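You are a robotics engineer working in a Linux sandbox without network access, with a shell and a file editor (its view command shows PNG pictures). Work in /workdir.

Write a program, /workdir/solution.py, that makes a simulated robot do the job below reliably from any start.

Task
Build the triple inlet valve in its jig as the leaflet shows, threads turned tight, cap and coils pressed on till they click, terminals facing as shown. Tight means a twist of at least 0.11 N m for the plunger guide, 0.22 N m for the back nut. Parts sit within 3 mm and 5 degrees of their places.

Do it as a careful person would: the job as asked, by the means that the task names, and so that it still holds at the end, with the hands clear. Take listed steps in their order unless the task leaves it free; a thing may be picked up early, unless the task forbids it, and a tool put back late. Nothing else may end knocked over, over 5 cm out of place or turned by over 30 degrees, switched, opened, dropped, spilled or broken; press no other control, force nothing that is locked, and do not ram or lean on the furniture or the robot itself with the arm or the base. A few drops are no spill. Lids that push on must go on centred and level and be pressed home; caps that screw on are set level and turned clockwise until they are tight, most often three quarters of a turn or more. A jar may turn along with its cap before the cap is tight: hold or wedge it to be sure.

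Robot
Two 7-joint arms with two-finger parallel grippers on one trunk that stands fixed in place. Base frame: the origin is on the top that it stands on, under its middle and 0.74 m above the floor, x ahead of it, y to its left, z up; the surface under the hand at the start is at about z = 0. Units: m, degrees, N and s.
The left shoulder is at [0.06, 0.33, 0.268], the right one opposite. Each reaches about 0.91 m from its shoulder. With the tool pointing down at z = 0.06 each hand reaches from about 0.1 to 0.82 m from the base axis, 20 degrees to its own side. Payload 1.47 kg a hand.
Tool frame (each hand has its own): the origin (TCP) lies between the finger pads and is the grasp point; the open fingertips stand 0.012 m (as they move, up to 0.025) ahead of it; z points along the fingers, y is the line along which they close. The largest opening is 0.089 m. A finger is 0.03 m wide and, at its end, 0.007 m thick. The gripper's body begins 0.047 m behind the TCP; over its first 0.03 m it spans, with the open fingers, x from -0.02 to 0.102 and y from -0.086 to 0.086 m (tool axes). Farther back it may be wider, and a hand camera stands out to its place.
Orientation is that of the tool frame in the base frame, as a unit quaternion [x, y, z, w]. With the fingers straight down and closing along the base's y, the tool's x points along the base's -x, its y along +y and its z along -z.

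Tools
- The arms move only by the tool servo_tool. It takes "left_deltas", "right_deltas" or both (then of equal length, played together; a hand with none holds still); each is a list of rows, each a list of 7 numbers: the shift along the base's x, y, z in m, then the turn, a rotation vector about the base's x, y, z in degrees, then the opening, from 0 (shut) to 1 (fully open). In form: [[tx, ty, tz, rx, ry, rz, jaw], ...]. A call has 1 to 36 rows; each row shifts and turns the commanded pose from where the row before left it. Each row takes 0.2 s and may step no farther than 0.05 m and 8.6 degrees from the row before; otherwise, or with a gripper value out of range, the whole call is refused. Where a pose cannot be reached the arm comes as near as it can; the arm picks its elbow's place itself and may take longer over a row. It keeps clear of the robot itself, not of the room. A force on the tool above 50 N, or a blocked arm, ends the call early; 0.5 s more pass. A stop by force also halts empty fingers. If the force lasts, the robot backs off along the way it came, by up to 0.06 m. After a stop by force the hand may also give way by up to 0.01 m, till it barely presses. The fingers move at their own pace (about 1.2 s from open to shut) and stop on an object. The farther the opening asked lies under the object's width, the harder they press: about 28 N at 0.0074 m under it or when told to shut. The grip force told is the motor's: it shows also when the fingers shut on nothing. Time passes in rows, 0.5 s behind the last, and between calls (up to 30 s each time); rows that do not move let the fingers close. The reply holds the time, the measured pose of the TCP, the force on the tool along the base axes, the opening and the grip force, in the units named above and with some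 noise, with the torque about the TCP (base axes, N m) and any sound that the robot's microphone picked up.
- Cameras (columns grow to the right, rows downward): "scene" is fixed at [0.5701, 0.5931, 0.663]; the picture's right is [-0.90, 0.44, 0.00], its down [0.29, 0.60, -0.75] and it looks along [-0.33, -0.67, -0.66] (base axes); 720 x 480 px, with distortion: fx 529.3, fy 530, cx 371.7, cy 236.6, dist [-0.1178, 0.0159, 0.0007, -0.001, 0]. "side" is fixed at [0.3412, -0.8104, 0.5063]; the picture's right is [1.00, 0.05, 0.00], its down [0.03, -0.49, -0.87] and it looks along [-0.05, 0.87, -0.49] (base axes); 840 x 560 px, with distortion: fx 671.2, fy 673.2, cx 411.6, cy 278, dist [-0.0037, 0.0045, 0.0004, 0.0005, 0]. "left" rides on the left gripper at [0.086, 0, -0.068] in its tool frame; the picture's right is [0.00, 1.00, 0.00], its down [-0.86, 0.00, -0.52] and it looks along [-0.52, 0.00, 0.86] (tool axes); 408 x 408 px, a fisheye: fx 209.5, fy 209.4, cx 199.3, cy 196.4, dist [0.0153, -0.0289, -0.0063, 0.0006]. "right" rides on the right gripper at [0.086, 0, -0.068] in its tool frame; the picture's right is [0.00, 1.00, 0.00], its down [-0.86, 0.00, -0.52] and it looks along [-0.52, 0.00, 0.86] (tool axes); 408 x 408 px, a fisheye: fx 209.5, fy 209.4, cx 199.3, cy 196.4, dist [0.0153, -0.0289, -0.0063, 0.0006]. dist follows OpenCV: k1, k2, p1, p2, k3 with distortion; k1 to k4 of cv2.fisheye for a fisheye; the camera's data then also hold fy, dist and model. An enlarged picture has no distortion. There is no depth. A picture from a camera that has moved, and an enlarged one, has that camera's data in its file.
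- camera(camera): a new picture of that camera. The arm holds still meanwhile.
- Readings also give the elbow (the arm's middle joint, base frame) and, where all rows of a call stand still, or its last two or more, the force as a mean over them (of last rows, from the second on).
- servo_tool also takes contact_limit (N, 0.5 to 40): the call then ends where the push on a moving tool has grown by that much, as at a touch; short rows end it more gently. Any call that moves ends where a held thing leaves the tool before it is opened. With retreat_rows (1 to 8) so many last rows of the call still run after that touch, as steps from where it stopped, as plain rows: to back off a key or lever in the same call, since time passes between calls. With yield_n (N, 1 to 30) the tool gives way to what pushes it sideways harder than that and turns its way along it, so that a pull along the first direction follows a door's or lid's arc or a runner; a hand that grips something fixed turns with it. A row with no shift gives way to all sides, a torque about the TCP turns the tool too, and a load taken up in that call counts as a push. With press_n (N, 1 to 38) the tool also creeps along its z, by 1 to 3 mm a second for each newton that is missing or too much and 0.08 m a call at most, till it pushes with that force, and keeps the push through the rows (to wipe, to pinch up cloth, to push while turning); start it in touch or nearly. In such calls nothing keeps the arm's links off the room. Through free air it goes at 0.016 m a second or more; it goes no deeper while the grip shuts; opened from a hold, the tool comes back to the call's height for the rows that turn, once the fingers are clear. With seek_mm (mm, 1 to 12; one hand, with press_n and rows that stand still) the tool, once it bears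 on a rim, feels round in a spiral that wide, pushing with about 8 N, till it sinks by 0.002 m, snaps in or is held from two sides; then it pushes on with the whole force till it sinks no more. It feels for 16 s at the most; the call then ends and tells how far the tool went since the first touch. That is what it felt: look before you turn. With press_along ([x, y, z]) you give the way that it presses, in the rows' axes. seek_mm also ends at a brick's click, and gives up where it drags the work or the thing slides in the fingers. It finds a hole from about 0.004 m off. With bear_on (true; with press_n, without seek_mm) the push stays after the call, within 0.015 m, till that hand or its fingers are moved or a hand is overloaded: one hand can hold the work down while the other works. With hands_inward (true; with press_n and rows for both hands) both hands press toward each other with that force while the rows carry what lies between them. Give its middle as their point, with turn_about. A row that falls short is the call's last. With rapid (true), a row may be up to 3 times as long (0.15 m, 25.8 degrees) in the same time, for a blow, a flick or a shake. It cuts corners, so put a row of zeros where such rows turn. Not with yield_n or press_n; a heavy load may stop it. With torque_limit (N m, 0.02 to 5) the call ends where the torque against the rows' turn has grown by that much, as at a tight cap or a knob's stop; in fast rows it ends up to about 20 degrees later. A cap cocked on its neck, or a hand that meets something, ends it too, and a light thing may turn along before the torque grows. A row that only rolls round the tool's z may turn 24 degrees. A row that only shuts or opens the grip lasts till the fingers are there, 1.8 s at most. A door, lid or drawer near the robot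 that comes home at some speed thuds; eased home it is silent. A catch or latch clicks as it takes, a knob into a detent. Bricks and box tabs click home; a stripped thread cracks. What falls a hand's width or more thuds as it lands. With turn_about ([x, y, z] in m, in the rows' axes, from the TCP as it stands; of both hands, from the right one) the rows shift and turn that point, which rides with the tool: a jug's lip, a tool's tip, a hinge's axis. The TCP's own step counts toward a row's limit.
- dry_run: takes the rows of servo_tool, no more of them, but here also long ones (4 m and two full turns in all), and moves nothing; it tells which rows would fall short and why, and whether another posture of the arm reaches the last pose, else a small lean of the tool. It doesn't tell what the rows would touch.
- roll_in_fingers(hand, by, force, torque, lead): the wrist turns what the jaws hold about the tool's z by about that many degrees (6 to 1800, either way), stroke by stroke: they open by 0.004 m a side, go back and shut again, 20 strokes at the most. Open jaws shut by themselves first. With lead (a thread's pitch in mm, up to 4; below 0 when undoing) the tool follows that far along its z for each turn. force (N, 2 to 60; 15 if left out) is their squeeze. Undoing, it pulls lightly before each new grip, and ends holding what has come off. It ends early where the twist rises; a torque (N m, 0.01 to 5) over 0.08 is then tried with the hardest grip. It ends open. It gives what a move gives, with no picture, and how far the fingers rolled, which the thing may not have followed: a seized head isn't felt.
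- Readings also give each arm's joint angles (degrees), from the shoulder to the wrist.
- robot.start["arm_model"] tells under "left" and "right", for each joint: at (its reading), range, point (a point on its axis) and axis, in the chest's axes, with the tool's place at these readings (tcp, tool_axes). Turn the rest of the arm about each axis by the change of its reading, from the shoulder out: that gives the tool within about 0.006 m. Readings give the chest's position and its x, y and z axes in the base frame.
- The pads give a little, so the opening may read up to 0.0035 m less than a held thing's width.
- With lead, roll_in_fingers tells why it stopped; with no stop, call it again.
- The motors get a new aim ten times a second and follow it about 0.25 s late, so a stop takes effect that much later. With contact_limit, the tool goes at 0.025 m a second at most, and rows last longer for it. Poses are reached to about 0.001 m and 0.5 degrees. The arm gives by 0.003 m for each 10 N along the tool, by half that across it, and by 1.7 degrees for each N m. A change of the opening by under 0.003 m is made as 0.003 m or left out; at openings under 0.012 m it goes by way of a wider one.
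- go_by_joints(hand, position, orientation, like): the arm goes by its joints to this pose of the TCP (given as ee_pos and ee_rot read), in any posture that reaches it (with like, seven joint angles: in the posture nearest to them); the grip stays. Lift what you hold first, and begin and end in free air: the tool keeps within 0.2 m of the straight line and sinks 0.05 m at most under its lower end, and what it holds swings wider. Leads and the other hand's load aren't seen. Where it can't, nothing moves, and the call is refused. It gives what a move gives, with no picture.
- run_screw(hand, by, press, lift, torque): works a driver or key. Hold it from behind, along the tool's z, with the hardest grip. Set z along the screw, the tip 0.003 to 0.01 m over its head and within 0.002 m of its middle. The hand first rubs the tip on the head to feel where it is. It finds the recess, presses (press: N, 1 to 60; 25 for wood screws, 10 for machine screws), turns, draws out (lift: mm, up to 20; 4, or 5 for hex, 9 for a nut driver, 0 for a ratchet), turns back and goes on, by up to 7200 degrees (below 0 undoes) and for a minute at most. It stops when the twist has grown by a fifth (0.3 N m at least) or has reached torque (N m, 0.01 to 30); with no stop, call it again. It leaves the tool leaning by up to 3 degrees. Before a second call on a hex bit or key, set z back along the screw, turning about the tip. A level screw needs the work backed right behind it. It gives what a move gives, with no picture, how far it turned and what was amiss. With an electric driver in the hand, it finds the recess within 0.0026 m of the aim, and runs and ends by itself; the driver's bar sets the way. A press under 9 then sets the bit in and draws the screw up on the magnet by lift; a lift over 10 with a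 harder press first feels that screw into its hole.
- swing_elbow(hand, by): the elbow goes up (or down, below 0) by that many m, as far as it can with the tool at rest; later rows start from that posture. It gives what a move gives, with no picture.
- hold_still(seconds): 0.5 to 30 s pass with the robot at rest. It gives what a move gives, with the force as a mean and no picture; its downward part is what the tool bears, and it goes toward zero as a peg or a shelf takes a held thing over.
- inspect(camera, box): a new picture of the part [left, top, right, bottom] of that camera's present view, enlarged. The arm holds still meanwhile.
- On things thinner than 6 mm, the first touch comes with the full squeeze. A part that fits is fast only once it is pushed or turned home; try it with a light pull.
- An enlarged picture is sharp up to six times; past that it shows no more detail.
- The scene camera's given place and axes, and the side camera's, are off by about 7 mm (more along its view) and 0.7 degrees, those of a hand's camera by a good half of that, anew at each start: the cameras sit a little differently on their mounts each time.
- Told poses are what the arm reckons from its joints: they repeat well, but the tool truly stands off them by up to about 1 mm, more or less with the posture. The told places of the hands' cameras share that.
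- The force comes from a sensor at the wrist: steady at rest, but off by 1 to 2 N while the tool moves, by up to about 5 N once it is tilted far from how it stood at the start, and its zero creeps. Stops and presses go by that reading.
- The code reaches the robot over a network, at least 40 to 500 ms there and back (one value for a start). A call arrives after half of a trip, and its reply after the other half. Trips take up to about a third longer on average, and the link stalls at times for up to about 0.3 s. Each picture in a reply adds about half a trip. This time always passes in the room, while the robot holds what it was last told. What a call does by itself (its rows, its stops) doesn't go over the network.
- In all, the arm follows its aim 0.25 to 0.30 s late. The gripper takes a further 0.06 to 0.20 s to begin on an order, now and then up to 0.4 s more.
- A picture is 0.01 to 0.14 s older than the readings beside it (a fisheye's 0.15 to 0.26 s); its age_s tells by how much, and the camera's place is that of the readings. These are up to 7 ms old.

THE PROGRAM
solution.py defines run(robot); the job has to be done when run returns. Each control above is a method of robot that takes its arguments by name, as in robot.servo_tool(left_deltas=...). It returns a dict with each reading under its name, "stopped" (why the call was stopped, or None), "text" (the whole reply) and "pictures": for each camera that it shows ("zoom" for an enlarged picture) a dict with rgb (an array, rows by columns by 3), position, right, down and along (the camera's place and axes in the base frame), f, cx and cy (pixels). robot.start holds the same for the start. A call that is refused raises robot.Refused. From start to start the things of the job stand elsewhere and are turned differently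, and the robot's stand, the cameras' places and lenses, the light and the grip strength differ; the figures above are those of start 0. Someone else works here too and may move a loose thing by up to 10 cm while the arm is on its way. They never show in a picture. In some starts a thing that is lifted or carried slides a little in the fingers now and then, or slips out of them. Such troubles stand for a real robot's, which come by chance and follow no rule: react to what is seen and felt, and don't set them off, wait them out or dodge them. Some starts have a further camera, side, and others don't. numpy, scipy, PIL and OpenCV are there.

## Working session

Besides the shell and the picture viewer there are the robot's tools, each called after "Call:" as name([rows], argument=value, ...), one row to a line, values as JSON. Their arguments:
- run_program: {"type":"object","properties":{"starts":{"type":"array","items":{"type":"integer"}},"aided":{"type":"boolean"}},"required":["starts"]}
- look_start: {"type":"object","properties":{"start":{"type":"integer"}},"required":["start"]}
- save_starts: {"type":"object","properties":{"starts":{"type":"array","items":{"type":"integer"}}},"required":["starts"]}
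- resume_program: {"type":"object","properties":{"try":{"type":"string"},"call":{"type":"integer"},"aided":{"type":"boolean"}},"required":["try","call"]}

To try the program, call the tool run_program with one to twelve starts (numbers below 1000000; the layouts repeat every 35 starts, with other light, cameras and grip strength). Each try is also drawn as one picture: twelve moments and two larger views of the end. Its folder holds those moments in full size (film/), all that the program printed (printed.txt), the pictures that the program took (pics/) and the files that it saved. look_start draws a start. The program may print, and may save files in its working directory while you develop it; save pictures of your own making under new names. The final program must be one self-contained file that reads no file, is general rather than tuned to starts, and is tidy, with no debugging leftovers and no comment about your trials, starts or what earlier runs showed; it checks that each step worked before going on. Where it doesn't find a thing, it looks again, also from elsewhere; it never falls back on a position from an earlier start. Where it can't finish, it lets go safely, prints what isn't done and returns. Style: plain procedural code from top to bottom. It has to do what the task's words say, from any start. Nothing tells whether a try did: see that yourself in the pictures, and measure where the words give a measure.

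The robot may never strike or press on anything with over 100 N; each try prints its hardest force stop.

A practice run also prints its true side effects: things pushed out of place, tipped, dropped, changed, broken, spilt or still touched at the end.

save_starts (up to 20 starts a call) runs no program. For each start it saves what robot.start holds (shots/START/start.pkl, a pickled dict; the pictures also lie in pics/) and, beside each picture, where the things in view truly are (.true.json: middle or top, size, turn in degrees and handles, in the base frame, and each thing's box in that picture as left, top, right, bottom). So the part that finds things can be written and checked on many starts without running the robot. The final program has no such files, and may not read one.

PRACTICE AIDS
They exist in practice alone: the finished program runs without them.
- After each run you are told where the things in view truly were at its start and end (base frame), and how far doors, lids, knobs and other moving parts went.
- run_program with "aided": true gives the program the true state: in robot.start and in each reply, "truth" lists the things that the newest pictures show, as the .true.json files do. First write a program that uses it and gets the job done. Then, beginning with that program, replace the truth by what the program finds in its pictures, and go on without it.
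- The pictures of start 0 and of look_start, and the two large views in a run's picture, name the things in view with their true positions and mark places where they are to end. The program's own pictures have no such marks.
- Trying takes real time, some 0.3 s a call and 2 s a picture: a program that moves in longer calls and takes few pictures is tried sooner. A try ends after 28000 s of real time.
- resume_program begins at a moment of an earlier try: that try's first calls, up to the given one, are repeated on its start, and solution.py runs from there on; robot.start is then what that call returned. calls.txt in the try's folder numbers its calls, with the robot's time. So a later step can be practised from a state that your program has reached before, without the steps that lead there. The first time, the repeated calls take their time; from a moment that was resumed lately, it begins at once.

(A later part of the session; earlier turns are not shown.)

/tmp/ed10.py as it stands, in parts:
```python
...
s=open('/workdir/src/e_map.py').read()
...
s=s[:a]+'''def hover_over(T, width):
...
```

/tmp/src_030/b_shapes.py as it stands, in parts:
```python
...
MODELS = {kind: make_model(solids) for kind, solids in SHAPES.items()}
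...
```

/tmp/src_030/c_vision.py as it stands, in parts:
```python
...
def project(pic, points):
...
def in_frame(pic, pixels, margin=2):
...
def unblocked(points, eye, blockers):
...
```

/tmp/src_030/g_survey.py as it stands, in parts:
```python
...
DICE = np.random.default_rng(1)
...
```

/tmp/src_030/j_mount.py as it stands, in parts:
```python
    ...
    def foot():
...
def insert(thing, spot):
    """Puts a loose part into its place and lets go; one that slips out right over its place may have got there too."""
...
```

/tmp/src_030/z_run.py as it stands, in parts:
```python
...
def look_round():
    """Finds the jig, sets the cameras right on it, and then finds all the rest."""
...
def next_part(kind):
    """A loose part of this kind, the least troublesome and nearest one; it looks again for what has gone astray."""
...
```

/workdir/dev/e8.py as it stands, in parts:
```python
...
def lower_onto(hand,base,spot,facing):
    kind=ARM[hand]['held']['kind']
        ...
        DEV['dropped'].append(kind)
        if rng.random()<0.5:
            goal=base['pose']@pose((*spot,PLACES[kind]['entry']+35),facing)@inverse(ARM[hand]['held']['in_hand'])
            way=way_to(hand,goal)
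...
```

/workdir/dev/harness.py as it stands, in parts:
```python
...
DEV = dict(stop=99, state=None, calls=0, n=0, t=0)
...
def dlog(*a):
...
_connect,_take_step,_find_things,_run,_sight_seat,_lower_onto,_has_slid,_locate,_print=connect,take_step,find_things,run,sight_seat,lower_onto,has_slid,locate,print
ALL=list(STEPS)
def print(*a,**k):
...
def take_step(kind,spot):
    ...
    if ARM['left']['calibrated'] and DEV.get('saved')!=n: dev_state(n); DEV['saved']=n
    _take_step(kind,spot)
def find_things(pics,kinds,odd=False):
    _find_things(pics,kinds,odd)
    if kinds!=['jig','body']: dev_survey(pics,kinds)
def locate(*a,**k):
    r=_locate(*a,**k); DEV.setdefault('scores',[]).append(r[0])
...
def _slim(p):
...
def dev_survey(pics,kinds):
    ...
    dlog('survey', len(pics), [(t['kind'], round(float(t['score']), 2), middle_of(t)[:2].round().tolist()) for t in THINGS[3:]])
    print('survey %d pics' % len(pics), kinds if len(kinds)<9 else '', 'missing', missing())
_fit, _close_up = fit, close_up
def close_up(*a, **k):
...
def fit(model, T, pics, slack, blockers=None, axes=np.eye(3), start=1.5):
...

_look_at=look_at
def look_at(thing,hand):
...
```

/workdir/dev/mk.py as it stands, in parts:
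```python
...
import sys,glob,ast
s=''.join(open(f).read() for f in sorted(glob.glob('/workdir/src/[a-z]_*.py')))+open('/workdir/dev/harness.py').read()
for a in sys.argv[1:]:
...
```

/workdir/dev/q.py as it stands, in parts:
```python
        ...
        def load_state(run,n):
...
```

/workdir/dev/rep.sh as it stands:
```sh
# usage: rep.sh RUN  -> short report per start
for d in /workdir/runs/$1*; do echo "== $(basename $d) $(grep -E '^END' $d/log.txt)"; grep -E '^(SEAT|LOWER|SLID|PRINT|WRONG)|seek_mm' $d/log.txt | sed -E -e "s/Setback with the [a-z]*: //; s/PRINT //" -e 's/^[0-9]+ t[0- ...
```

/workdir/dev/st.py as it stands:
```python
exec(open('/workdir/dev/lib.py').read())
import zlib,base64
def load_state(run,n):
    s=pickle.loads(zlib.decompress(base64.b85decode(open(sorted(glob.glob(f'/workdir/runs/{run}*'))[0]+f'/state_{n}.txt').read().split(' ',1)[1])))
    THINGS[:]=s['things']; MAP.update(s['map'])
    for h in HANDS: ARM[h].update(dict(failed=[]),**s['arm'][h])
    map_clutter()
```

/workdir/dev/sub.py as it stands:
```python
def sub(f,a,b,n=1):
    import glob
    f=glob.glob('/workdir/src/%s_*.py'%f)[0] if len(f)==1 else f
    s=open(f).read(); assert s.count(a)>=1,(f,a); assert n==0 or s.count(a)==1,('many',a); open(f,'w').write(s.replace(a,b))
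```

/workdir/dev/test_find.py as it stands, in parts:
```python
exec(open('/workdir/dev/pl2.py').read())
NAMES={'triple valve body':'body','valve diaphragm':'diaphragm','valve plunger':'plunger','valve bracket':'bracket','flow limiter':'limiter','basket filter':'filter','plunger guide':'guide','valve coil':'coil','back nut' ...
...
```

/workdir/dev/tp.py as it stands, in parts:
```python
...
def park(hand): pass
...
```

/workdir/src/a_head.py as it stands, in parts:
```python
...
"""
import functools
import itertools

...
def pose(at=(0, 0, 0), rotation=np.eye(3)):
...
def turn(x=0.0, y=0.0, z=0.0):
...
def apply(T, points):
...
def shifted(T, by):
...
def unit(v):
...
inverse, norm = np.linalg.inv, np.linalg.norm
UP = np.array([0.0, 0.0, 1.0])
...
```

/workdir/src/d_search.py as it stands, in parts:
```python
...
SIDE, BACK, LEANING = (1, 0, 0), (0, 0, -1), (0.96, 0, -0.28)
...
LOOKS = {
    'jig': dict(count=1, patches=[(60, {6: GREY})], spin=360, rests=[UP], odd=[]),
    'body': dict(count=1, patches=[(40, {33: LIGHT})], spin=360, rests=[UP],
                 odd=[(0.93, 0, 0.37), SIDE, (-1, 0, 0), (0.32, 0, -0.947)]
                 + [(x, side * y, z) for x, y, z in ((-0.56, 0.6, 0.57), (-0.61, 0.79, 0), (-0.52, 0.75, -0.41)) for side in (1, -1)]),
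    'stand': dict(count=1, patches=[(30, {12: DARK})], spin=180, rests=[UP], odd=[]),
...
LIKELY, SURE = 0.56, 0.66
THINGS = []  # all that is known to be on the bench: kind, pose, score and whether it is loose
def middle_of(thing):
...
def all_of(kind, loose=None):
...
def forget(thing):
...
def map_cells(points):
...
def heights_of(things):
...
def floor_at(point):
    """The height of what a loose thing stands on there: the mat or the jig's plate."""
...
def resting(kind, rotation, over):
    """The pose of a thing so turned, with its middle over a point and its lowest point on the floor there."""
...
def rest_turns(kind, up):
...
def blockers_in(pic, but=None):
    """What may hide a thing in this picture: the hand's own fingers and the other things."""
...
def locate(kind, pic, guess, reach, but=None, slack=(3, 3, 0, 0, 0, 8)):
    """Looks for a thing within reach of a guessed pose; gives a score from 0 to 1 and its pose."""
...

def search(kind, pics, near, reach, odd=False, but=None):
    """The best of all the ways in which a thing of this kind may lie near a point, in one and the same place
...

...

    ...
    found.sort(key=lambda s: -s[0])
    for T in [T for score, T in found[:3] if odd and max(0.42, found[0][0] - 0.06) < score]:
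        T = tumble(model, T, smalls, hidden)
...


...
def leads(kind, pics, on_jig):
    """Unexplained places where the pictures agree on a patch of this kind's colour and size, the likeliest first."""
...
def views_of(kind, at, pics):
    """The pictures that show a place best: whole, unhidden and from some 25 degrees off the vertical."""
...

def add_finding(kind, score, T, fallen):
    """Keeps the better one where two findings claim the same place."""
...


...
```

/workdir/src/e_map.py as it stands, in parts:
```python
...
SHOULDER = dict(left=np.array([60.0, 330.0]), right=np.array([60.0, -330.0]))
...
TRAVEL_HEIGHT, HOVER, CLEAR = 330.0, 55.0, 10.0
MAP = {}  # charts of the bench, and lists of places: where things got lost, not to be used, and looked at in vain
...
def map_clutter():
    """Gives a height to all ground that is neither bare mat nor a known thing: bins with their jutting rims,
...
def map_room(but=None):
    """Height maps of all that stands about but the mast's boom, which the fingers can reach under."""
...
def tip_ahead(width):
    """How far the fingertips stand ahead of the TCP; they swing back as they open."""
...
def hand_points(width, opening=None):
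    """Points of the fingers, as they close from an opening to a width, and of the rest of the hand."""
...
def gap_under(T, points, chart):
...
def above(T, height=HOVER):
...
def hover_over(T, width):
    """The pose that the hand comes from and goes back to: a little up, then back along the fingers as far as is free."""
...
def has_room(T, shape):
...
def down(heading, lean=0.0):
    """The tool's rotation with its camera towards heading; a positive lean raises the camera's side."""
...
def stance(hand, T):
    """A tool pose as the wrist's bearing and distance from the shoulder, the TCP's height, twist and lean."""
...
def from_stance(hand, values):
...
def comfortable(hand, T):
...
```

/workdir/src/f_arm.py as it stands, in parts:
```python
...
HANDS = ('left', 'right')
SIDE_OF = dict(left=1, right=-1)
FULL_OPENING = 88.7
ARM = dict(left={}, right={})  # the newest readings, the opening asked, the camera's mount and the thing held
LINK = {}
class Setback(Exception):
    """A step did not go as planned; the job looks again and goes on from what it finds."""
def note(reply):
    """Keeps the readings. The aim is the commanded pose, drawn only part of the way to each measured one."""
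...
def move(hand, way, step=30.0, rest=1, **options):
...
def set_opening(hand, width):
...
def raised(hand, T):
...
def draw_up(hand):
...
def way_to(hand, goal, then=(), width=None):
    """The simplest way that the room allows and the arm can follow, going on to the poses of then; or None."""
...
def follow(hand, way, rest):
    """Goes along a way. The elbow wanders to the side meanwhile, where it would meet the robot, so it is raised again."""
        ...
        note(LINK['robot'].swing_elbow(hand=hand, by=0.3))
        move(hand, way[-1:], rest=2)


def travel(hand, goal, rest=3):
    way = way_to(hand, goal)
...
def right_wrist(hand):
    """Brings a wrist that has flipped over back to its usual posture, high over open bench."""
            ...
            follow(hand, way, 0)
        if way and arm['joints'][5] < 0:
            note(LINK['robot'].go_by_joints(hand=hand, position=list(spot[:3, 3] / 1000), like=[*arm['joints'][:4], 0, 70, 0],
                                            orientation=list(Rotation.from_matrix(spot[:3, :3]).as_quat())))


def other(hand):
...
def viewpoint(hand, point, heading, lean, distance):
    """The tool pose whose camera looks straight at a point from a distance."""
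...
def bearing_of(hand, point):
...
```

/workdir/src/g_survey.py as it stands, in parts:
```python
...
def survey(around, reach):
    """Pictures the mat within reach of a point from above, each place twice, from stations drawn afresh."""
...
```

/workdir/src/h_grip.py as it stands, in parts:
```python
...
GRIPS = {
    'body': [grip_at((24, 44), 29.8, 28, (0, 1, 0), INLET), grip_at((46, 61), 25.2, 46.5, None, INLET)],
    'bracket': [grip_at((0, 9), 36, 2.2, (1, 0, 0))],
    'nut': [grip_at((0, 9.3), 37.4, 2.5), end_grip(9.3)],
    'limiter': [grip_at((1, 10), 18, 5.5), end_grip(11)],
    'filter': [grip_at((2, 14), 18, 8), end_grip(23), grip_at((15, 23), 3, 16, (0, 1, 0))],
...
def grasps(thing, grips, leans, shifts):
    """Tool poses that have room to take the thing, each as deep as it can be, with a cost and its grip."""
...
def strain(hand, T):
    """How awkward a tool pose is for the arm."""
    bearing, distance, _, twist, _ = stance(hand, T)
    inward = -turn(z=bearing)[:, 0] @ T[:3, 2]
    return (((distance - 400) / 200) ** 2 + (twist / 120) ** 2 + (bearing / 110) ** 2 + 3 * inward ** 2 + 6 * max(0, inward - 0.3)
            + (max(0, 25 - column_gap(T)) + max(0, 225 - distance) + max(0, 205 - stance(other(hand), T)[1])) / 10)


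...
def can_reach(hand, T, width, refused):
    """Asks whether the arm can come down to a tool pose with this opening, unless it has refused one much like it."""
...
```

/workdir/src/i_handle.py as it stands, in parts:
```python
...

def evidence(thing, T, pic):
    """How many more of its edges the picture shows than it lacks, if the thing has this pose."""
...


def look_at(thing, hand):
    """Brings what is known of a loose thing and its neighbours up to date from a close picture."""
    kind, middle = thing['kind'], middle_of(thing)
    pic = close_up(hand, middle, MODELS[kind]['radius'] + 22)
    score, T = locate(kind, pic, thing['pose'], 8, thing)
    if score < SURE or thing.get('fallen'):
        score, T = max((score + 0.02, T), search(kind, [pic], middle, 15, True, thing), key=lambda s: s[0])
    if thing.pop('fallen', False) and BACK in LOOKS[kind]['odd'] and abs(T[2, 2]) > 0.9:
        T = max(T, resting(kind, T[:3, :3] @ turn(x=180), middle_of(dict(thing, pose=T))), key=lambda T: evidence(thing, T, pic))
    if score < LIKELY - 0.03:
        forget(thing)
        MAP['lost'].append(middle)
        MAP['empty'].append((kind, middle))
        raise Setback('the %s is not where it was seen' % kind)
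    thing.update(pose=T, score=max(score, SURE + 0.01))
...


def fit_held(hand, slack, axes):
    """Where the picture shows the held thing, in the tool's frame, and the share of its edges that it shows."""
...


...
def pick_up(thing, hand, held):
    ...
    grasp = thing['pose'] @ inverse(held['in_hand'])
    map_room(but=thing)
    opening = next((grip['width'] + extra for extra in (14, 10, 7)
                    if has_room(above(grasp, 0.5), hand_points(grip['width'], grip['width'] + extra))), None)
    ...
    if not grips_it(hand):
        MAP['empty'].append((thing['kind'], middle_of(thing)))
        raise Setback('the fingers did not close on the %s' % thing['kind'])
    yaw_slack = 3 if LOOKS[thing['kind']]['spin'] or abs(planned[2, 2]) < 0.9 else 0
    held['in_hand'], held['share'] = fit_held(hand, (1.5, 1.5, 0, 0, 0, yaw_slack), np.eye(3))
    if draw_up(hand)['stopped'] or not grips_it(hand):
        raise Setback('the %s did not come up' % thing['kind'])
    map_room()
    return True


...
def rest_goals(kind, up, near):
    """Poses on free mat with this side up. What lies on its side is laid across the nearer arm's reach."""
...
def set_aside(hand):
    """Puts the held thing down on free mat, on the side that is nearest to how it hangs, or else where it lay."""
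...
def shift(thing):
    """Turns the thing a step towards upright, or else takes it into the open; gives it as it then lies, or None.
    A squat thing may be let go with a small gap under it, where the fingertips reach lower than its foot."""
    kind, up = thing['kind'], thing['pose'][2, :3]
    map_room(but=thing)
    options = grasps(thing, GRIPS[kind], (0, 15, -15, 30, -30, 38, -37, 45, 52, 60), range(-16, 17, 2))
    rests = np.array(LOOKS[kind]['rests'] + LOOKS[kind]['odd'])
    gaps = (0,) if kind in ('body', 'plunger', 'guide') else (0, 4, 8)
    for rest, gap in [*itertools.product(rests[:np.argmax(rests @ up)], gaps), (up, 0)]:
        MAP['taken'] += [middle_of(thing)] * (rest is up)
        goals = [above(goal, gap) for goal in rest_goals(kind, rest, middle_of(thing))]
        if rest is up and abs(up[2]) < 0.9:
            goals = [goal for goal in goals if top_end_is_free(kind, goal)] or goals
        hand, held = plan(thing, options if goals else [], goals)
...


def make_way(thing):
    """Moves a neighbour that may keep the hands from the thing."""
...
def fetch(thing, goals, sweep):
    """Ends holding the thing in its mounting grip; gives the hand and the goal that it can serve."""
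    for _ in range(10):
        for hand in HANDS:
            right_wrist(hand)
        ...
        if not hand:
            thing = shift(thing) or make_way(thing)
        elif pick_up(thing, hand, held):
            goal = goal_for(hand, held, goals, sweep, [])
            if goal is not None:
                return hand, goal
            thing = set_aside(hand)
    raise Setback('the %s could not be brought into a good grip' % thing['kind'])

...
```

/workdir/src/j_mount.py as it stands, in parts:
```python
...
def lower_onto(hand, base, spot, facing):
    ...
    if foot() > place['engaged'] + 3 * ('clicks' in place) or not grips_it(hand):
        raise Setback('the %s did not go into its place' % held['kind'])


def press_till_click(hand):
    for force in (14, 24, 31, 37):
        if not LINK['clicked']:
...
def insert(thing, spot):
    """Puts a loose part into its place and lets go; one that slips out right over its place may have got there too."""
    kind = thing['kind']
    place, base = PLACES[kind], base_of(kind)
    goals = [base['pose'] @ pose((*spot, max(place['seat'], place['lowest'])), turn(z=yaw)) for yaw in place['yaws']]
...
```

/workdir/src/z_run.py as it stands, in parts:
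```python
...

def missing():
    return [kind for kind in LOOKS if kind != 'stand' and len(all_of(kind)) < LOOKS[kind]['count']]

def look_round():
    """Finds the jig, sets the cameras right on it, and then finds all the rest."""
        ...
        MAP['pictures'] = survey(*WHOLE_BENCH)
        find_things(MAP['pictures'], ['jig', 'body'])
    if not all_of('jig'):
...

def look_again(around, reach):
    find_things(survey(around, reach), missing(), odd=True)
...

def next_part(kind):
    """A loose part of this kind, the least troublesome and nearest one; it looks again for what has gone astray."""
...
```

```bash
cd /workdir; cp -r src /tmp/src_032; cat > /tmp/ed18.py <<'E'
import sys,re; sys.path.insert(0,'/workdir/dev')
from sub import sub
def between(f,a,b,new):
    import glob
    f=glob.glob('/workdir/src/%s_*.py'%f)[0]; s=open(f).read(); i=s.index(a); j=s.index(b,i) if b else len(s); open(f,'w').write(s[:i]+new+s[j:])

sub('d',"def search(kind, pics, near, reach, odd=False, but=None):","def search(kind, pics, near, reach, odd=False, leaning=False, but=None):")
sub('d',"if odd and max(0.42,","if leaning and max(0.42,")
between('d','def add_finding(',None,'''def sightings(kind, pics, odd):
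    """The score and the pose of what lies at each lead that is not yet known to be a thing of this kind."""
    radius = MODELS[kind]['radius']
    usable = [pic for pic in pics if ('large' if radius > 50 else 'small') in pic['suits']]
    for at in leads(kind, usable, odd or kind == 'plunger')[:7 + 7 * LOOKS[kind]['count']]:
        views = views_of(kind, at, usable)
        if views and all(norm((middle_of(t) - at)[:2]) > 0.8 * radius for t in all_of(kind)):
            score, T = search(kind, views, at, min(0.8 * radius, 30), odd, odd and radius > 30)
            middle = apply(T, MODELS[kind]['middle'])
            if 0.48 < score < SURE and not (odd and radius > 50):
                views = sorted(views_of(kind, middle, usable) or views, key=lambda pic, first=views[0]: pic is first)
                score, T = max((score, T), search(kind, views, middle, 0.4 * radius, odd), key=lambda s: s[0])
            yield dict(kind=kind, score=score, pose=T, loose=kind not in ('jig', 'stand'))


def add_finding(new):
    """Keeps the better one where two findings claim the same place."""
    rivals = [t for t in THINGS if (t['loose'] and new['loose'] or t['kind'] == new['kind'])
              and norm((middle_of(t) - middle_of(new))[:2]) < 0.8 * min(MODELS[k['kind']]['radius'] for k in (new, t))]
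    if new['score'] > LIKELY and all(t['score'] < min(new['score'], SURE + 0.04) and t['loose'] == new['loose'] for t in rivals):
        for rival in rivals:
            forget(rival)
        THINGS.append(new)


def find_things(pics, kinds):
    """Adds what the pictures show of these kinds, up to the number that the job has."""
    for kind in kinds:
        count = LOOKS[kind]['count']
        for new in sightings(kind, pics, False):
            add_finding(new)
            if sum(t['score'] > SURE for t in all_of(kind)) >= count:
                break
        for extra in sorted(all_of(kind), key=lambda t: -t['score'])[count:]:
            forget(extra)
''')

between('i','def evidence(','def fit_held(','''def look_at(thing, hand):
    """Brings what is known of a loose thing and its neighbours up to date from a close picture;
    if it does not look as expected, it counts as fallen."""
    pic = close_up(hand, middle_of(thing), MODELS[thing['kind']]['radius'] + 22)
    score, T = locate(thing['kind'], pic, thing['pose'], 8, thing)
    thing['fallen'] = not thing.pop('examined', False) and score < 0.6
    thing.update(pose=T if score > LIKELY else thing['pose'], score=SURE + 0.05)
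    for near in THINGS:
        if near['loose'] and near is not thing and in_frame(pic, project(pic, middle_of(near)), 40):
            score, T = locate(near['kind'], pic, near['pose'], 4, near)
            near['pose'] = T if score > LIKELY + 0.04 else near['pose']


''')
sub('i','''    look_at(thing, hand)
    grasp =''','''    look_at(thing, hand)
    if thing['fallen']:
        return False
    grasp =''')
sub('i','''        MAP['empty'].append((thing['kind'], middle_of(thing)))
''','')
sub('i','''    for rest, gap in [*itertools.product(rests[:np.argmax(rests @ up)], gaps), (up, 0)]:
        MAP['taken'] += [middle_of(thing)] * (rest is up)
        goals = [above(goal, gap) for goal in rest_goals(kind, rest, middle_of(thing))]
        if rest is up and abs(up[2]) < 0.9:
''','''    for k, gap in itertools.product(range(now + 1), gaps):
        MAP['taken'] += [middle_of(thing)] * (k == now)
        goals = [above(goal, gap) for goal in rest_goals(kind, rests[k], middle_of(thing))]
        if k == now and abs(rests[k, 2]) < 0.9:
''')
sub('i','''    kind, up = thing['kind'], thing['pose'][2, :3]
''','''    kind = thing['kind']
''')
sub('i','''    gaps = (0,) if kind in ('body', 'plunger', 'guide') else (0, 4, 8)
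''','''    now, gaps = np.argmax(rests @ thing['pose'][2, :3]), (0,) if kind in ('body', 'plunger', 'guide') else (0, 4, 8)
''')
sub('i','''def make_way(thing):''','''def drags(thing):
    """Tool poses with the shut fingertips on the thing, each with a pull that takes it towards open ground."""
    middle, own, shape = middle_of(thing), heights_of([thing]), hand_points(0)
    room = ndimage.distance_transform_edt(MAP['exact'] < floor_at(middle) + 3)
    pulls = [35 * turn(z=angle)[:, 0] for angle in np.arange(0, 360, 15) + DICE.uniform(0, 15)]
    for pull in sorted(pulls, key=lambda pull: -room[map_cells(middle + pull)] - 0.2 * room[map_cells(middle + pull / 2)])[:12]:
        gaps = [gap_under(shifted(thing['pose'], share * pull), MODELS[thing['kind']]['rough'], 'exact') for share in (0, 0.3, 0.6, 1)]
        if min(gaps) > min(gaps[0], 0) - 7:
            for lean, offset, heading in itertools.product((0, 25, -25), (0, 6, -6, 12, -12), DICE.permutation(24) * 15):
                T = pose(middle, down(heading, lean)) @ pose((offset, 0, -tip_ahead(0)))
                tips = apply(T, shape[0])
                T = above(T, (own[map_cells(tips)] - tips[:, 2]).max())
                if all(has_room(shifted(T, share * pull - UP), shape) for share in (0, 0.5, 1)):
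                    yield T, pull


def nudge(thing):
    """Drags a thing out of a place where no grip has room; gives it, or None if the fingertips cannot get there either."""
    map_room(but=thing)
    refused = dict(left=[], right=[])
    for T, pull in drags(thing):
        for hand in sorted(HANDS, key=lambda hand: strain(hand, T)):
            if comfortable(hand, T) and comfortable(hand, shifted(T, pull)) and can_reach(hand, T, 1, refused[hand]):
                map_room()
                set_opening(hand, 0)
                travel(hand, hover_over(T, 0), rest=1)
                thing.update(fallen=True, pose=shifted(thing['pose'], pull / 2))
                move(hand, [above(T, CLEAR)], step=10)
                move(hand, [above(T, -3)], step=2, contact_limit=3)
                move(hand, [shifted(ARM[hand]['aim'], pull)], step=4, contact_limit=10)
                draw_up(hand)
                return thing
    return None


def make_way(thing):''')
sub('i','''        map_room(but=thing)
        options = grasps(thing, GRIPS[thing['kind']][:1], [0], [0, 5, -5]) if thing['pose'][2, 2] > 0.98 else []''',
'''        if thing.get('fallen') and not examine(thing):
            MAP['lost'].append(middle_of(thing))
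            raise Setback('the %s is not where it was seen' % thing['kind'])
        map_room(but=thing)
        options = grasps(thing, GRIPS[thing['kind']][:1], [0], [0, 5, -5]) if thing['pose'][2, 2] > 0.998 else []''')
sub('i',"    for _ in range(10):\n        for hand in HANDS:","    for _ in range(12):\n        for hand in HANDS:")
sub('i',"thing = shift(thing) or make_way(thing)","thing = shift(thing) or nudge(thing) or make_way(thing)")
sub('i','''            if goal is not None:
                return hand, goal
            thing = set_aside(hand)
''','''            if goal is not None and held['share'] > 0.3:
                return hand, goal
            thing = set_aside(hand)
''')
sub('i','''            draw_up(hand)
        if arm['held']:''','''            draw_up(hand)
        right_wrist(hand)
        if arm['held']:''')

open('/workdir/src/g_survey.py','a').write('''

# ---------------------------------------------------------------- looking again

def views_round(thing):
    """Close pictures of a thing from up to three sides, those first that nothing stands before."""
    middle, model, pics = middle_of(thing), MODELS[thing['kind']], []
    points, others = apply(thing['pose'], model['rough'][::8]), [(MODELS[t['kind']], t['pose']) for t in THINGS if t is not thing]
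    map_room()
    for hand in sorted(HANDS, key=lambda hand: abs(norm(middle[:2] - SHOULDER[hand]) - 380)):
        spots = [raised(hand, viewpoint(hand, middle, bearing_of(hand, middle) + twist, 0, 150 + model['radius']))
                 for twist in (-110, 0, 110, 55, -55, -155, 155)]
        for spot in sorted(spots, key=lambda T: round(-3 * unblocked(points, (T @ ARM[hand]['mount'])[:3, 3], others).mean())):
            if len(pics) < 3 and comfortable(hand, spot):
                park(other(hand))
                set_opening(hand, FULL_OPENING)
                way = way_to(hand, spot)
                if way:
                    follow(hand, way, 3)
                    pics.append(close_up(hand, middle, model['radius'] + 35))
    return pics


def settled(kind, T):
    """A pose that is close to one of the thing's rests is taken for that rest."""
    model = MODELS[kind]
    up = max(unit(np.array(LOOKS[kind]['rests'] + LOOKS[kind]['odd'], float)), key=lambda up: up @ T[2, :3])
    rest = resting(kind, Rotation.align_vectors([UP], [T[:3, :3] @ up])[0].as_matrix() @ T[:3, :3], apply(T, model['middle']))
    return rest if norm(apply(rest, model['rough']) - apply(T, model['rough']), axis=1).max() < 2.5 else T


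def examine(thing):
    """Finds how a thing lies that may have fallen; if it is not there at all, forgets it and gives False."""
    kind, model, pics = thing['kind'], MODELS[thing['kind']], views_round(thing)
    score, T = search(kind, pics, middle_of(thing), 25, True, True, thing) if pics else (0, thing['pose'])
    twin = T @ pose(model['middle'], turn(x=180)) @ pose(-model['middle'])
    hidden = [blockers_in(pic, thing) for pic in pics]
    fits = [fit(model, guess, pics, (3, 3, 3, 5, 5, 5), hidden, start=max(1.0, model['radius'] / 20)) for guess in (T, twin)]
    T, share, _ = max(fits, key=lambda f: (f[1] - 0.35) * sum(len(points) for points, *_ in f[2]))
    if score < LIKELY - 0.03 or share < 0.4:
        MAP['empty'].append((kind, middle_of(thing)))
        forget(thing)
        return False
    thing.update(pose=settled(kind, T), score=SURE + 0.05, fallen=False, examined=True)
    return True


def missing():
    return [kind for kind in LOOKS if kind != 'stand' and len(all_of(kind)) < LOOKS[kind]['count']]


def look_again(around, reach):
    """Searches for all that is missing, however it may lie, and examines the likeliest places."""
    pics, taken = survey(around, reach), heights_of(THINGS)
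    for kind in missing():
        found = []
        for new in sightings(kind, pics, True):
            middle = middle_of(new)
            doubted = any(k == kind and norm((at - middle)[:2]) < 12 for k, at in MAP['empty'])
            if new['score'] > (SURE if doubted else 0.5) and middle[2] > taken[map_cells(middle)] - 3:
                found.append(new)
            if sum(t['score'] > 0.72 for t in found) + len(all_of(kind)) >= LOOKS[kind]['count']:
                break
        examined = []
        for new in sorted(found, key=lambda t: 0.1 * norm(middle_of(t) - around) / reach - t['score']):
            if kind in missing() and len(examined) < 6 and all(norm(middle_of(new) - middle_of(t)) > 15 for t in examined):
                THINGS.append(new)
                examined.append(new)
                if examine(new) and any(t is not new and norm(middle_of(new) - middle_of(t)) < 7 for t in THINGS):
                    forget(new)
    map_clutter()
''')
between('z','def missing():','def look_round():','')
between('z','def look_again(','def next_part(','')
sub('z','''        find_things(MAP['pictures'], ['jig', 'body'])''','''        find_things(MAP['pictures'], ['jig', 'body'])''')

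sub('e',"    bearing, distance, _, twist, _ = stance(hand, T)\n    return (abs(bearing) < 150 and 175 < distance < 740 and abs(twist) < 163\n",
"""    \"\"\"Whether a pose suits the arm. Fingers that point too far outward would fold the wrist backwards.\"\"\"
    bearing, distance, _, twist, _ = stance(hand, T)
    return (abs(bearing) < 150 and 175 < distance < 740 and abs(twist) < 163 and turn(z=bearing)[:, 0] @ T[:3, 2] < 0.15 + distance / 1300
""")
sub('f','''        if way and arm['joints'][5] < 0:
            note(LINK['robot'].go_by_joints(hand=hand, position=list(spot[:3, 3] / 1000), like=[*arm['joints'][:4], 0, 70, 0],
                                            orientation=list(Rotation.from_matrix(spot[:3, :3]).as_quat())))
''','''        if way and arm['joints'][5] < 0:
            with contextlib.suppress(LINK['robot'].Refused):
                note(LINK['robot'].go_by_joints(hand=hand, position=list(spot[:3, 3] / 1000), like=[*arm['joints'][:4], 0, 70, 0],
                                                orientation=list(Rotation.from_matrix(spot[:3, :3]).as_quat())))
''')
sub('a',"import functools\n","import contextlib\nimport functools\n")
sub('f','''        move(hand, way[-1:], rest=2)
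''','''        move(hand, way[-1:], rest=2)
    if arm['joints'][5] < -10 and arm['pose'][2, 2] > -0.66:
        raise Setback('the %s wrist hangs too low' % hand)
''')
sub('j','''        raise Setback('the %s did not go into its place' % held['kind'])
''','''        raise Setback('the %s did not go into its place' % held['kind'])
    if held['kind'] == 'nut' and foot() < place['lowest'] + 1.2:
        held['in_hand'] = held['in_hand'] @ pose(2 * MODELS['nut']['middle'], turn(x=180))
        raise Setback('the nut slides past the thread, so it is upside down')
''')
E
python3 /tmp/ed18.py; grep -n "fallen" src/*.py | cut -c1-150; cat dev/test_find.py | head -40; grep -h "^LOWER nut" runs/0[23]*/log.txt | awk '{print $5}' | sort | uniq -c
```

```text
src/g_survey.py:115:    """Finds how a thing lies that may have fallen; if it is not there at all, forgets it and gives False."""
src/g_survey.py:126:    thing.update(pose=settled(kind, T), score=SURE + 0.05, fallen=False, examined=True)
src/i_handle.py:7:    if it does not look as expected, it counts as fallen."""
src/i_handle.py:10:    thing['fallen'] = not thing.pop('examined', False) and score < 0.6
src/i_handle.py:41:    if thing['fallen']:
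src/i_handle.py:53:        thing['fallen'] = True
src/i_handle.py:185:                thing.update(fallen=True, pose=shifted(thing['pose'], pull / 2))
src/i_handle.py:209:        if thing.get('fallen') and not examine(thing):
exec(open('/workdir/dev/pl2.py').read())
NAMES={'triple valve body':'body','valve diaphragm':'diaphragm','valve plunger':'plunger','valve bracket':'bracket','flow limiter':'limiter','basket filter':'filter','plunger guide':'guide','valve coil':'coil','back nut':'nut'}
def survey_pics(run):
    D=pickle.load(open(f'/workdir/runs/{run}/survey.pkl','rb')); pics=D['pics']
    if 'wide' in pics[0]:
        for p in pics: p['suits']=('large',) if p['wide'] else ('small',)
        pics+=[dict(p,suits=('large','small')) for p in cal_pics(run)]
    return D,pics
def report(s,old):
    tr=[(NAMES.get(t['name'],t['name']),np.array(t['centre'])*1000) for t in truth(s)]; used=set(); out=[]
    for t in THINGS[3:]:
        m=middle_of(t); d=[(norm(m[:2]-c[:2]),k) for k,(n,c) in enumerate(tr) if n==t['kind']]
        was=min([norm(middle_of(o)-m) for o in old if o['kind']==t['kind']]+[99])
        if d and min(d)[0]<15: used.add(min(d)[1])
        out.append(t['kind'][:3]+'%.0f'%(100*t['score'])+('' if d and min(d)[0]<3 or was<3 else '?@%d,%d'%(m[0],m[1]))+('' if t['pose'][2,2]>.9 else 'L'))
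    print(s,' '.join(out),'MISSED',[(n,c.round().tolist()) for k,(n,c) in enumerate(tr) if k not in used],missing(),flush=True)
if __name__=='__main__':
  for run in (RUNS[int(sys.argv[1])::2] if len(sys.argv[1])==1 else sys.argv[1:]):
    s=int(run.split('start')[1]); D,pics=survey_pics(run); THINGS[:]=D['things'][:3]
    MAP.clear(); MAP.update(robot=np.zeros((1,3)),empty=[]); note_ground(pics); t0=time.process_time()
    find_things(pics,list(LOOKS)); print('%.0fs'%(time.process_time()-t0),end=' '); report(s,D['things'])
      1 47.5
      2 50.8
      1 51.1
      4 51.2
      2 51.3
      3 51.4
      3 51.5
      1 51.6
      2 51.7
      1 51.9
```

```bash
cd /workdir; python3 - <<'E'
import sys; sys.path.insert(0,'/workdir/dev')
from sub import sub
H='/workdir/dev/harness.py'
sub(H,'''def find_things(pics,kinds,odd=False):
    _find_things(pics,kinds,odd)
    if kinds!=['jig','body']: dev_survey(pics,kinds)
''','''def find_things(pics,kinds):
    _find_things(pics,kinds)
    if kinds!=['jig','body']: dev_survey(pics,kinds)
_survey=survey
def survey(around,reach):
    if reach>500:
        DEV['whole']=DEV.get('whole',0)+1
        if DEV['whole']>3: raise RuntimeError('ABORT surveys')
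    pics=_survey(around,reach)
    if ARM['left']['calibrated']: dev_survey(pics,[])
    return pics
''')
sub(H,"    _take_step(kind,spot)\n","""    if DEV['t']>DEV.get('limit',3300): raise RuntimeError('ABORT time')
    if LINK['setbacks']>=5:
        if kind=='body': raise RuntimeError('ABORT body')
        return print('SKIP',kind)
    _take_step(kind,spot)
""")
sub(H,"    print('survey %d pics' % len(pics), kinds if len(kinds)<9 else '', 'missing', missing())","    print('survey%d' % DEV['n'], len(pics), *missing())")
s=open(H).read(); s=s[:s.index('_look_at=look_at')]+'''
def dev_truth(thing):
    c=[t for t in DEV.get('truth',[]) if thing['kind'] in t['name'] and (thing['kind']!='plunger' or 'guide' not in t['name']) and 'centre' in t]
    tilt=np.degrees(np.arccos(np.clip(thing['pose'][2,2],-1,1))); text='%s c%d %s tilt %.0f'%(thing['kind'],DEV['calls'],middle_of(thing).round(),tilt)
    if not c: return False,text
    t=min(c,key=lambda t:norm(1000*np.array(t['centre'])-middle_of(thing)))
    return abs(tilt-t['tilt'])>12 or norm(1000*np.array(t['centre'])-middle_of(thing))>6, text+' truth %s %s'%((1000*np.array(t['centre'])).round(),t['tilt'])
_look_at,_examine,_search,_nudge,_views_round=look_at,examine,search,nudge,views_round
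def look_at(thing,hand):
    _look_at(thing,hand); bad,text=dev_truth(thing); dlog('WRONG' if bad and not thing['fallen'] else 'LOOK',text,'fallen'*bool(thing['fallen']))
def search(*a,**k):
    r=_search(*a,**k); DEV['score']=r[0]; return r
def views_round(thing):
    pics=_views_round(thing)
    pickle.dump(dict(pics=[_slim(p) for p in pics],things=THINGS,thing=thing),open('ex_%04d.pkl'%DEV['calls'],'wb'))
    for p in pics: del p['call']
    DEV['shares']=[]; return pics
def examine(thing):
    t0=time.process_time(); r=_examine(thing); bad,text=dev_truth(thing)
    dlog('EXAM','BAD' if bad and r else 'yes' if r else 'no',text,'%.2f'%DEV['score'],np.round(DEV['shares'][-2:],2),'%.0fs'%(time.process_time()-t0)); return r
def nudge(thing):
    r=_nudge(thing); print('NUDGE',r is not None); return r
_fit2=fit
def fit(*a,**k):
    r=_fit2(*a,**k); DEV.setdefault('shares',[]).append(r[1]); return r
'''
open(H,'w').write(s)
sub('/workdir/dev/e8.py',"rng.random()<0.5","rng.random()<0.65")
open('/workdir/dev/e8.py','a').write("ALL[:]=[s for s in ALL if s[1][1]==0]\n")
E
sed -i "s/PRINT|WRONG)/PRINT|WRONG|EXAM)/" dev/rep.sh
cat > dev/q7.py <<'E'
# offline smoke test of nudge/examine with stubs
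__name__='x'
exec(open('/workdir/dev/tp.py').read())
load_state('032_start20',8)
for h in HANDS:
    ARM[h]['pose']=from_stance(h,(SIDE_OF[h]*45,280,330,-SIDE_OF[h]*45,0)); ARM[h]['joints']=[0]*7; ARM[h]['held']=None
def show(t):
    t0=time.time(); map_room(but=t); r=next(((T,p) for T,p in drags(t) if any(comfortable(h,T) for h in HANDS)),None)
    print(t['kind'],(apply(inverse(J),middle_of(t))).round(),t['pose'][2,:3].round(1),r and ((r[0][:3,3]-middle_of(t)).round(),stance('left',r[0])[3:].round(),(J[:3,:3].T@r[1]).round()),'%.1fs'%(time.time()-t0))
J=all_of('jig')[0]['pose']
t=all_of('diaphragm',loose=True)[0]; show(t)
for kind,loc,up in (('diaphragm',(84,-15),UP),('diaphragm',(29,-70),LEANING),('plunger',(27,-39),SIDE),('plunger',(22,-20),SIDE),('coil',(-29,50),(0,1,0)),('coil',(1,-92),(0,1,0)),('diaphragm',(25,-18),UP),('guide',(35,45),SIDE)):
    t=all_of(kind,loose=True)[0]; old=t['pose']
    for k in range(3):
        for _ in range(50):
            t['pose']=resting(kind,turn(z=DICE.uniform(0,360))@rest_turns(kind,up)[0],apply(J,(*loc,0))); map_room(but=t)
            if gap_under(t['pose'],MODELS[kind]['skin'],'exact')>-1: break
        show(t)
    t['pose']=old
E
python3 dev/q7.py
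```

```text
diaphragm [82. -9. 15.] [1. 0. 0.] (array([18., 11., 28.]), array([-130.,   25.]), array([21., 28.,  0.])) 0.6s
diaphragm [ 84. -15.  13.] [0. 0. 1.] (array([16.,  0., 28.]), array([-154.,   25.]), array([16., 31.,  0.])) 0.6s
diaphragm [ 84. -15.  13.] [0. 0. 1.] (array([16.,  0., 28.]), array([-154.,   25.]), array([17., 31.,  0.])) 0.6s
diaphragm [ 84. -15.  13.] [0. 0. 1.] (array([18., 11., 26.]), array([-129.,   25.]), array([20., 29.,  0.])) 0.5s
diaphragm [ 29. -70.  14.] [ 1.   0.  -0.3] (array([ 0.,  0., 34.]), array([-47.,   0.]), array([ 28., -21.,   0.])) 0.1s
diaphragm [ 29. -70.  14.] [ 1.   0.  -0.3] (array([ 0.,  0., 34.]), array([-62.,   0.]), array([ 25., -25.,   0.])) 0.1s
diaphragm [ 29. -70.  14.] [ 1.   0.  -0.3] (array([ 0.,  0., 34.]), array([133.,   0.]), array([ 30., -19.,   0.])) 0.1s
plunger [ 27. -39.  10.] [1. 0. 0.] None 0.3s
plunger [ 27. -39.  10.] [1. 0. 0.] None 0.3s
plunger [ 27. -39.  10.] [1. 0. 0.] None 0.3s
plunger [ 22. -20.  10.] [1. 0. 0.] None 0.4s
plunger [ 22. -20.  10.] [1. 0. 0.] None 0.3s
plunger [ 22. -20.  10.] [1. 0. 0.] None 0.4s
coil [-29.  50.  22.] [0. 1. 0.] (array([ 0.,  0., 39.]), array([139.,   0.]), array([-35.,   3.,   0.])) 0.1s
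coil [-29.  50.  22.] [0. 1. 0.] (array([ 0.,  0., 39.]), array([109.,   0.]), array([-35.,  -0.,   0.])) 0.1s
coil [-29.  50.  22.] [0. 1. 0.] (array([ 0.,  0., 39.]), array([109.,   0.]), array([-35.,   1.,   0.])) 0.1s
coil [  1. -92.  22.] [0. 1. 0.] (array([ 0.,  0., 39.]), array([47.,  0.]), array([ -5., -35.,   0.])) 0.1s
coil [  1. -92.  22.] [0. 1. 0.] (array([ 0.,  0., 39.]), array([47.,  0.]), array([  2., -35.,   0.])) 0.1s
coil [  1. -92.  22.] [0. 1. 0.] (array([ 0., -0., 39.]), array([-103.,    0.]), array([  2., -35.,   0.])) 0.1s
diaphragm [ 25. -18.  13.] [0. 0. 1.] None 0.1s
diaphragm [ 25. -18.  13.] [0. 0. 1.] None 0.2s
diaphragm [ 25. -18.  13.] [0. 0. 1.] None 0.1s
guide [35. 45. 22.] [1. 0. 0.] (array([-3., 12., 30.]), array([133.,   0.]), array([12., 33.,  0.])) 0.1s
guide [35. 45. 22.] [1. 0. 0.] (array([-3., 12., 39.]), array([133.,   0.]), array([13., 32.,  0.])) 0.1s
guide [35. 45. 22.] [1. 0. 0.] (array([-3., 12., 39.]), array([133.,   0.]), array([11., 33.,  0.])) 0.1s
```

```bash
cd /workdir; wc -l src/*; ls dev; ls | head -60; cat dev/build.sh; cat dev/mk.py
```

```text
   55 src/a_head.py
  139 src/b_shapes.py
  200 src/c_vision.py
  229 src/d_search.py
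  177 src/e_map.py
  239 src/f_arm.py
  153 src/g_survey.py
  120 src/h_grip.py
  238 src/i_handle.py
  171 src/j_mount.py
   77 src/z_run.py
 1798 total
a.png
absent.py
b.png
base.py
build.sh
cal0.py
cal1.py
cal_left0.npy
cal_right0.npy
cu.py
e1.py
e2.py
e3.py
e4.py
e5.py
e6.py
e7.py
e8.py
fits.py
harness.py
hull.py
lib.py
mk.py
mos.py
pl2.py
pl3.py
plset.py
polar.py
prof.py
q.py
q2.py
q3.py
q4.py
q5.py
q6.py
q7.py
rect.py
refine.py
rep.sh
sheet.py
show.sh
spot.py
st.py
sub.py
sv.py
t1.py
t2.py
t3.py
t4.py
t5.py
test_find.py
topview.py
tp.py
truth.py
util.py
x1.py
dev
pics
runs
shots
solution.py
src
start0
cd /workdir; cat src/[a-z]_*.py "$@" > solution.py; python3 -c "import ast;ast.parse(open('solution.py').read())"; wc -l solution.py
# usage: mk.py [stop=N] [from=RUNDIR:step] [extra.py]
import sys,glob,ast
s=''.join(open(f).read() for f in sorted(glob.glob('/workdir/src/[a-z]_*.py')))+open('/workdir/dev/harness.py').read()
for a in sys.argv[1:]:
    if a.startswith('stop='): s+="DEV['stop']=%d\n"%int(a[5:])
    elif a.startswith('from='):
        r,n=a[5:].split(':'); c,st=open(sorted(glob.glob(f'/workdir/runs/{r}*'))[0]+f'/state_{n}.txt').read().split(' ',1); s+="DEV['state']=%r\n"%st; print('resume at call',c)
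    else: s+=open(a).read()
ast.parse(s); open('/workdir/solution.py','w').write(s); print(len(s))
```

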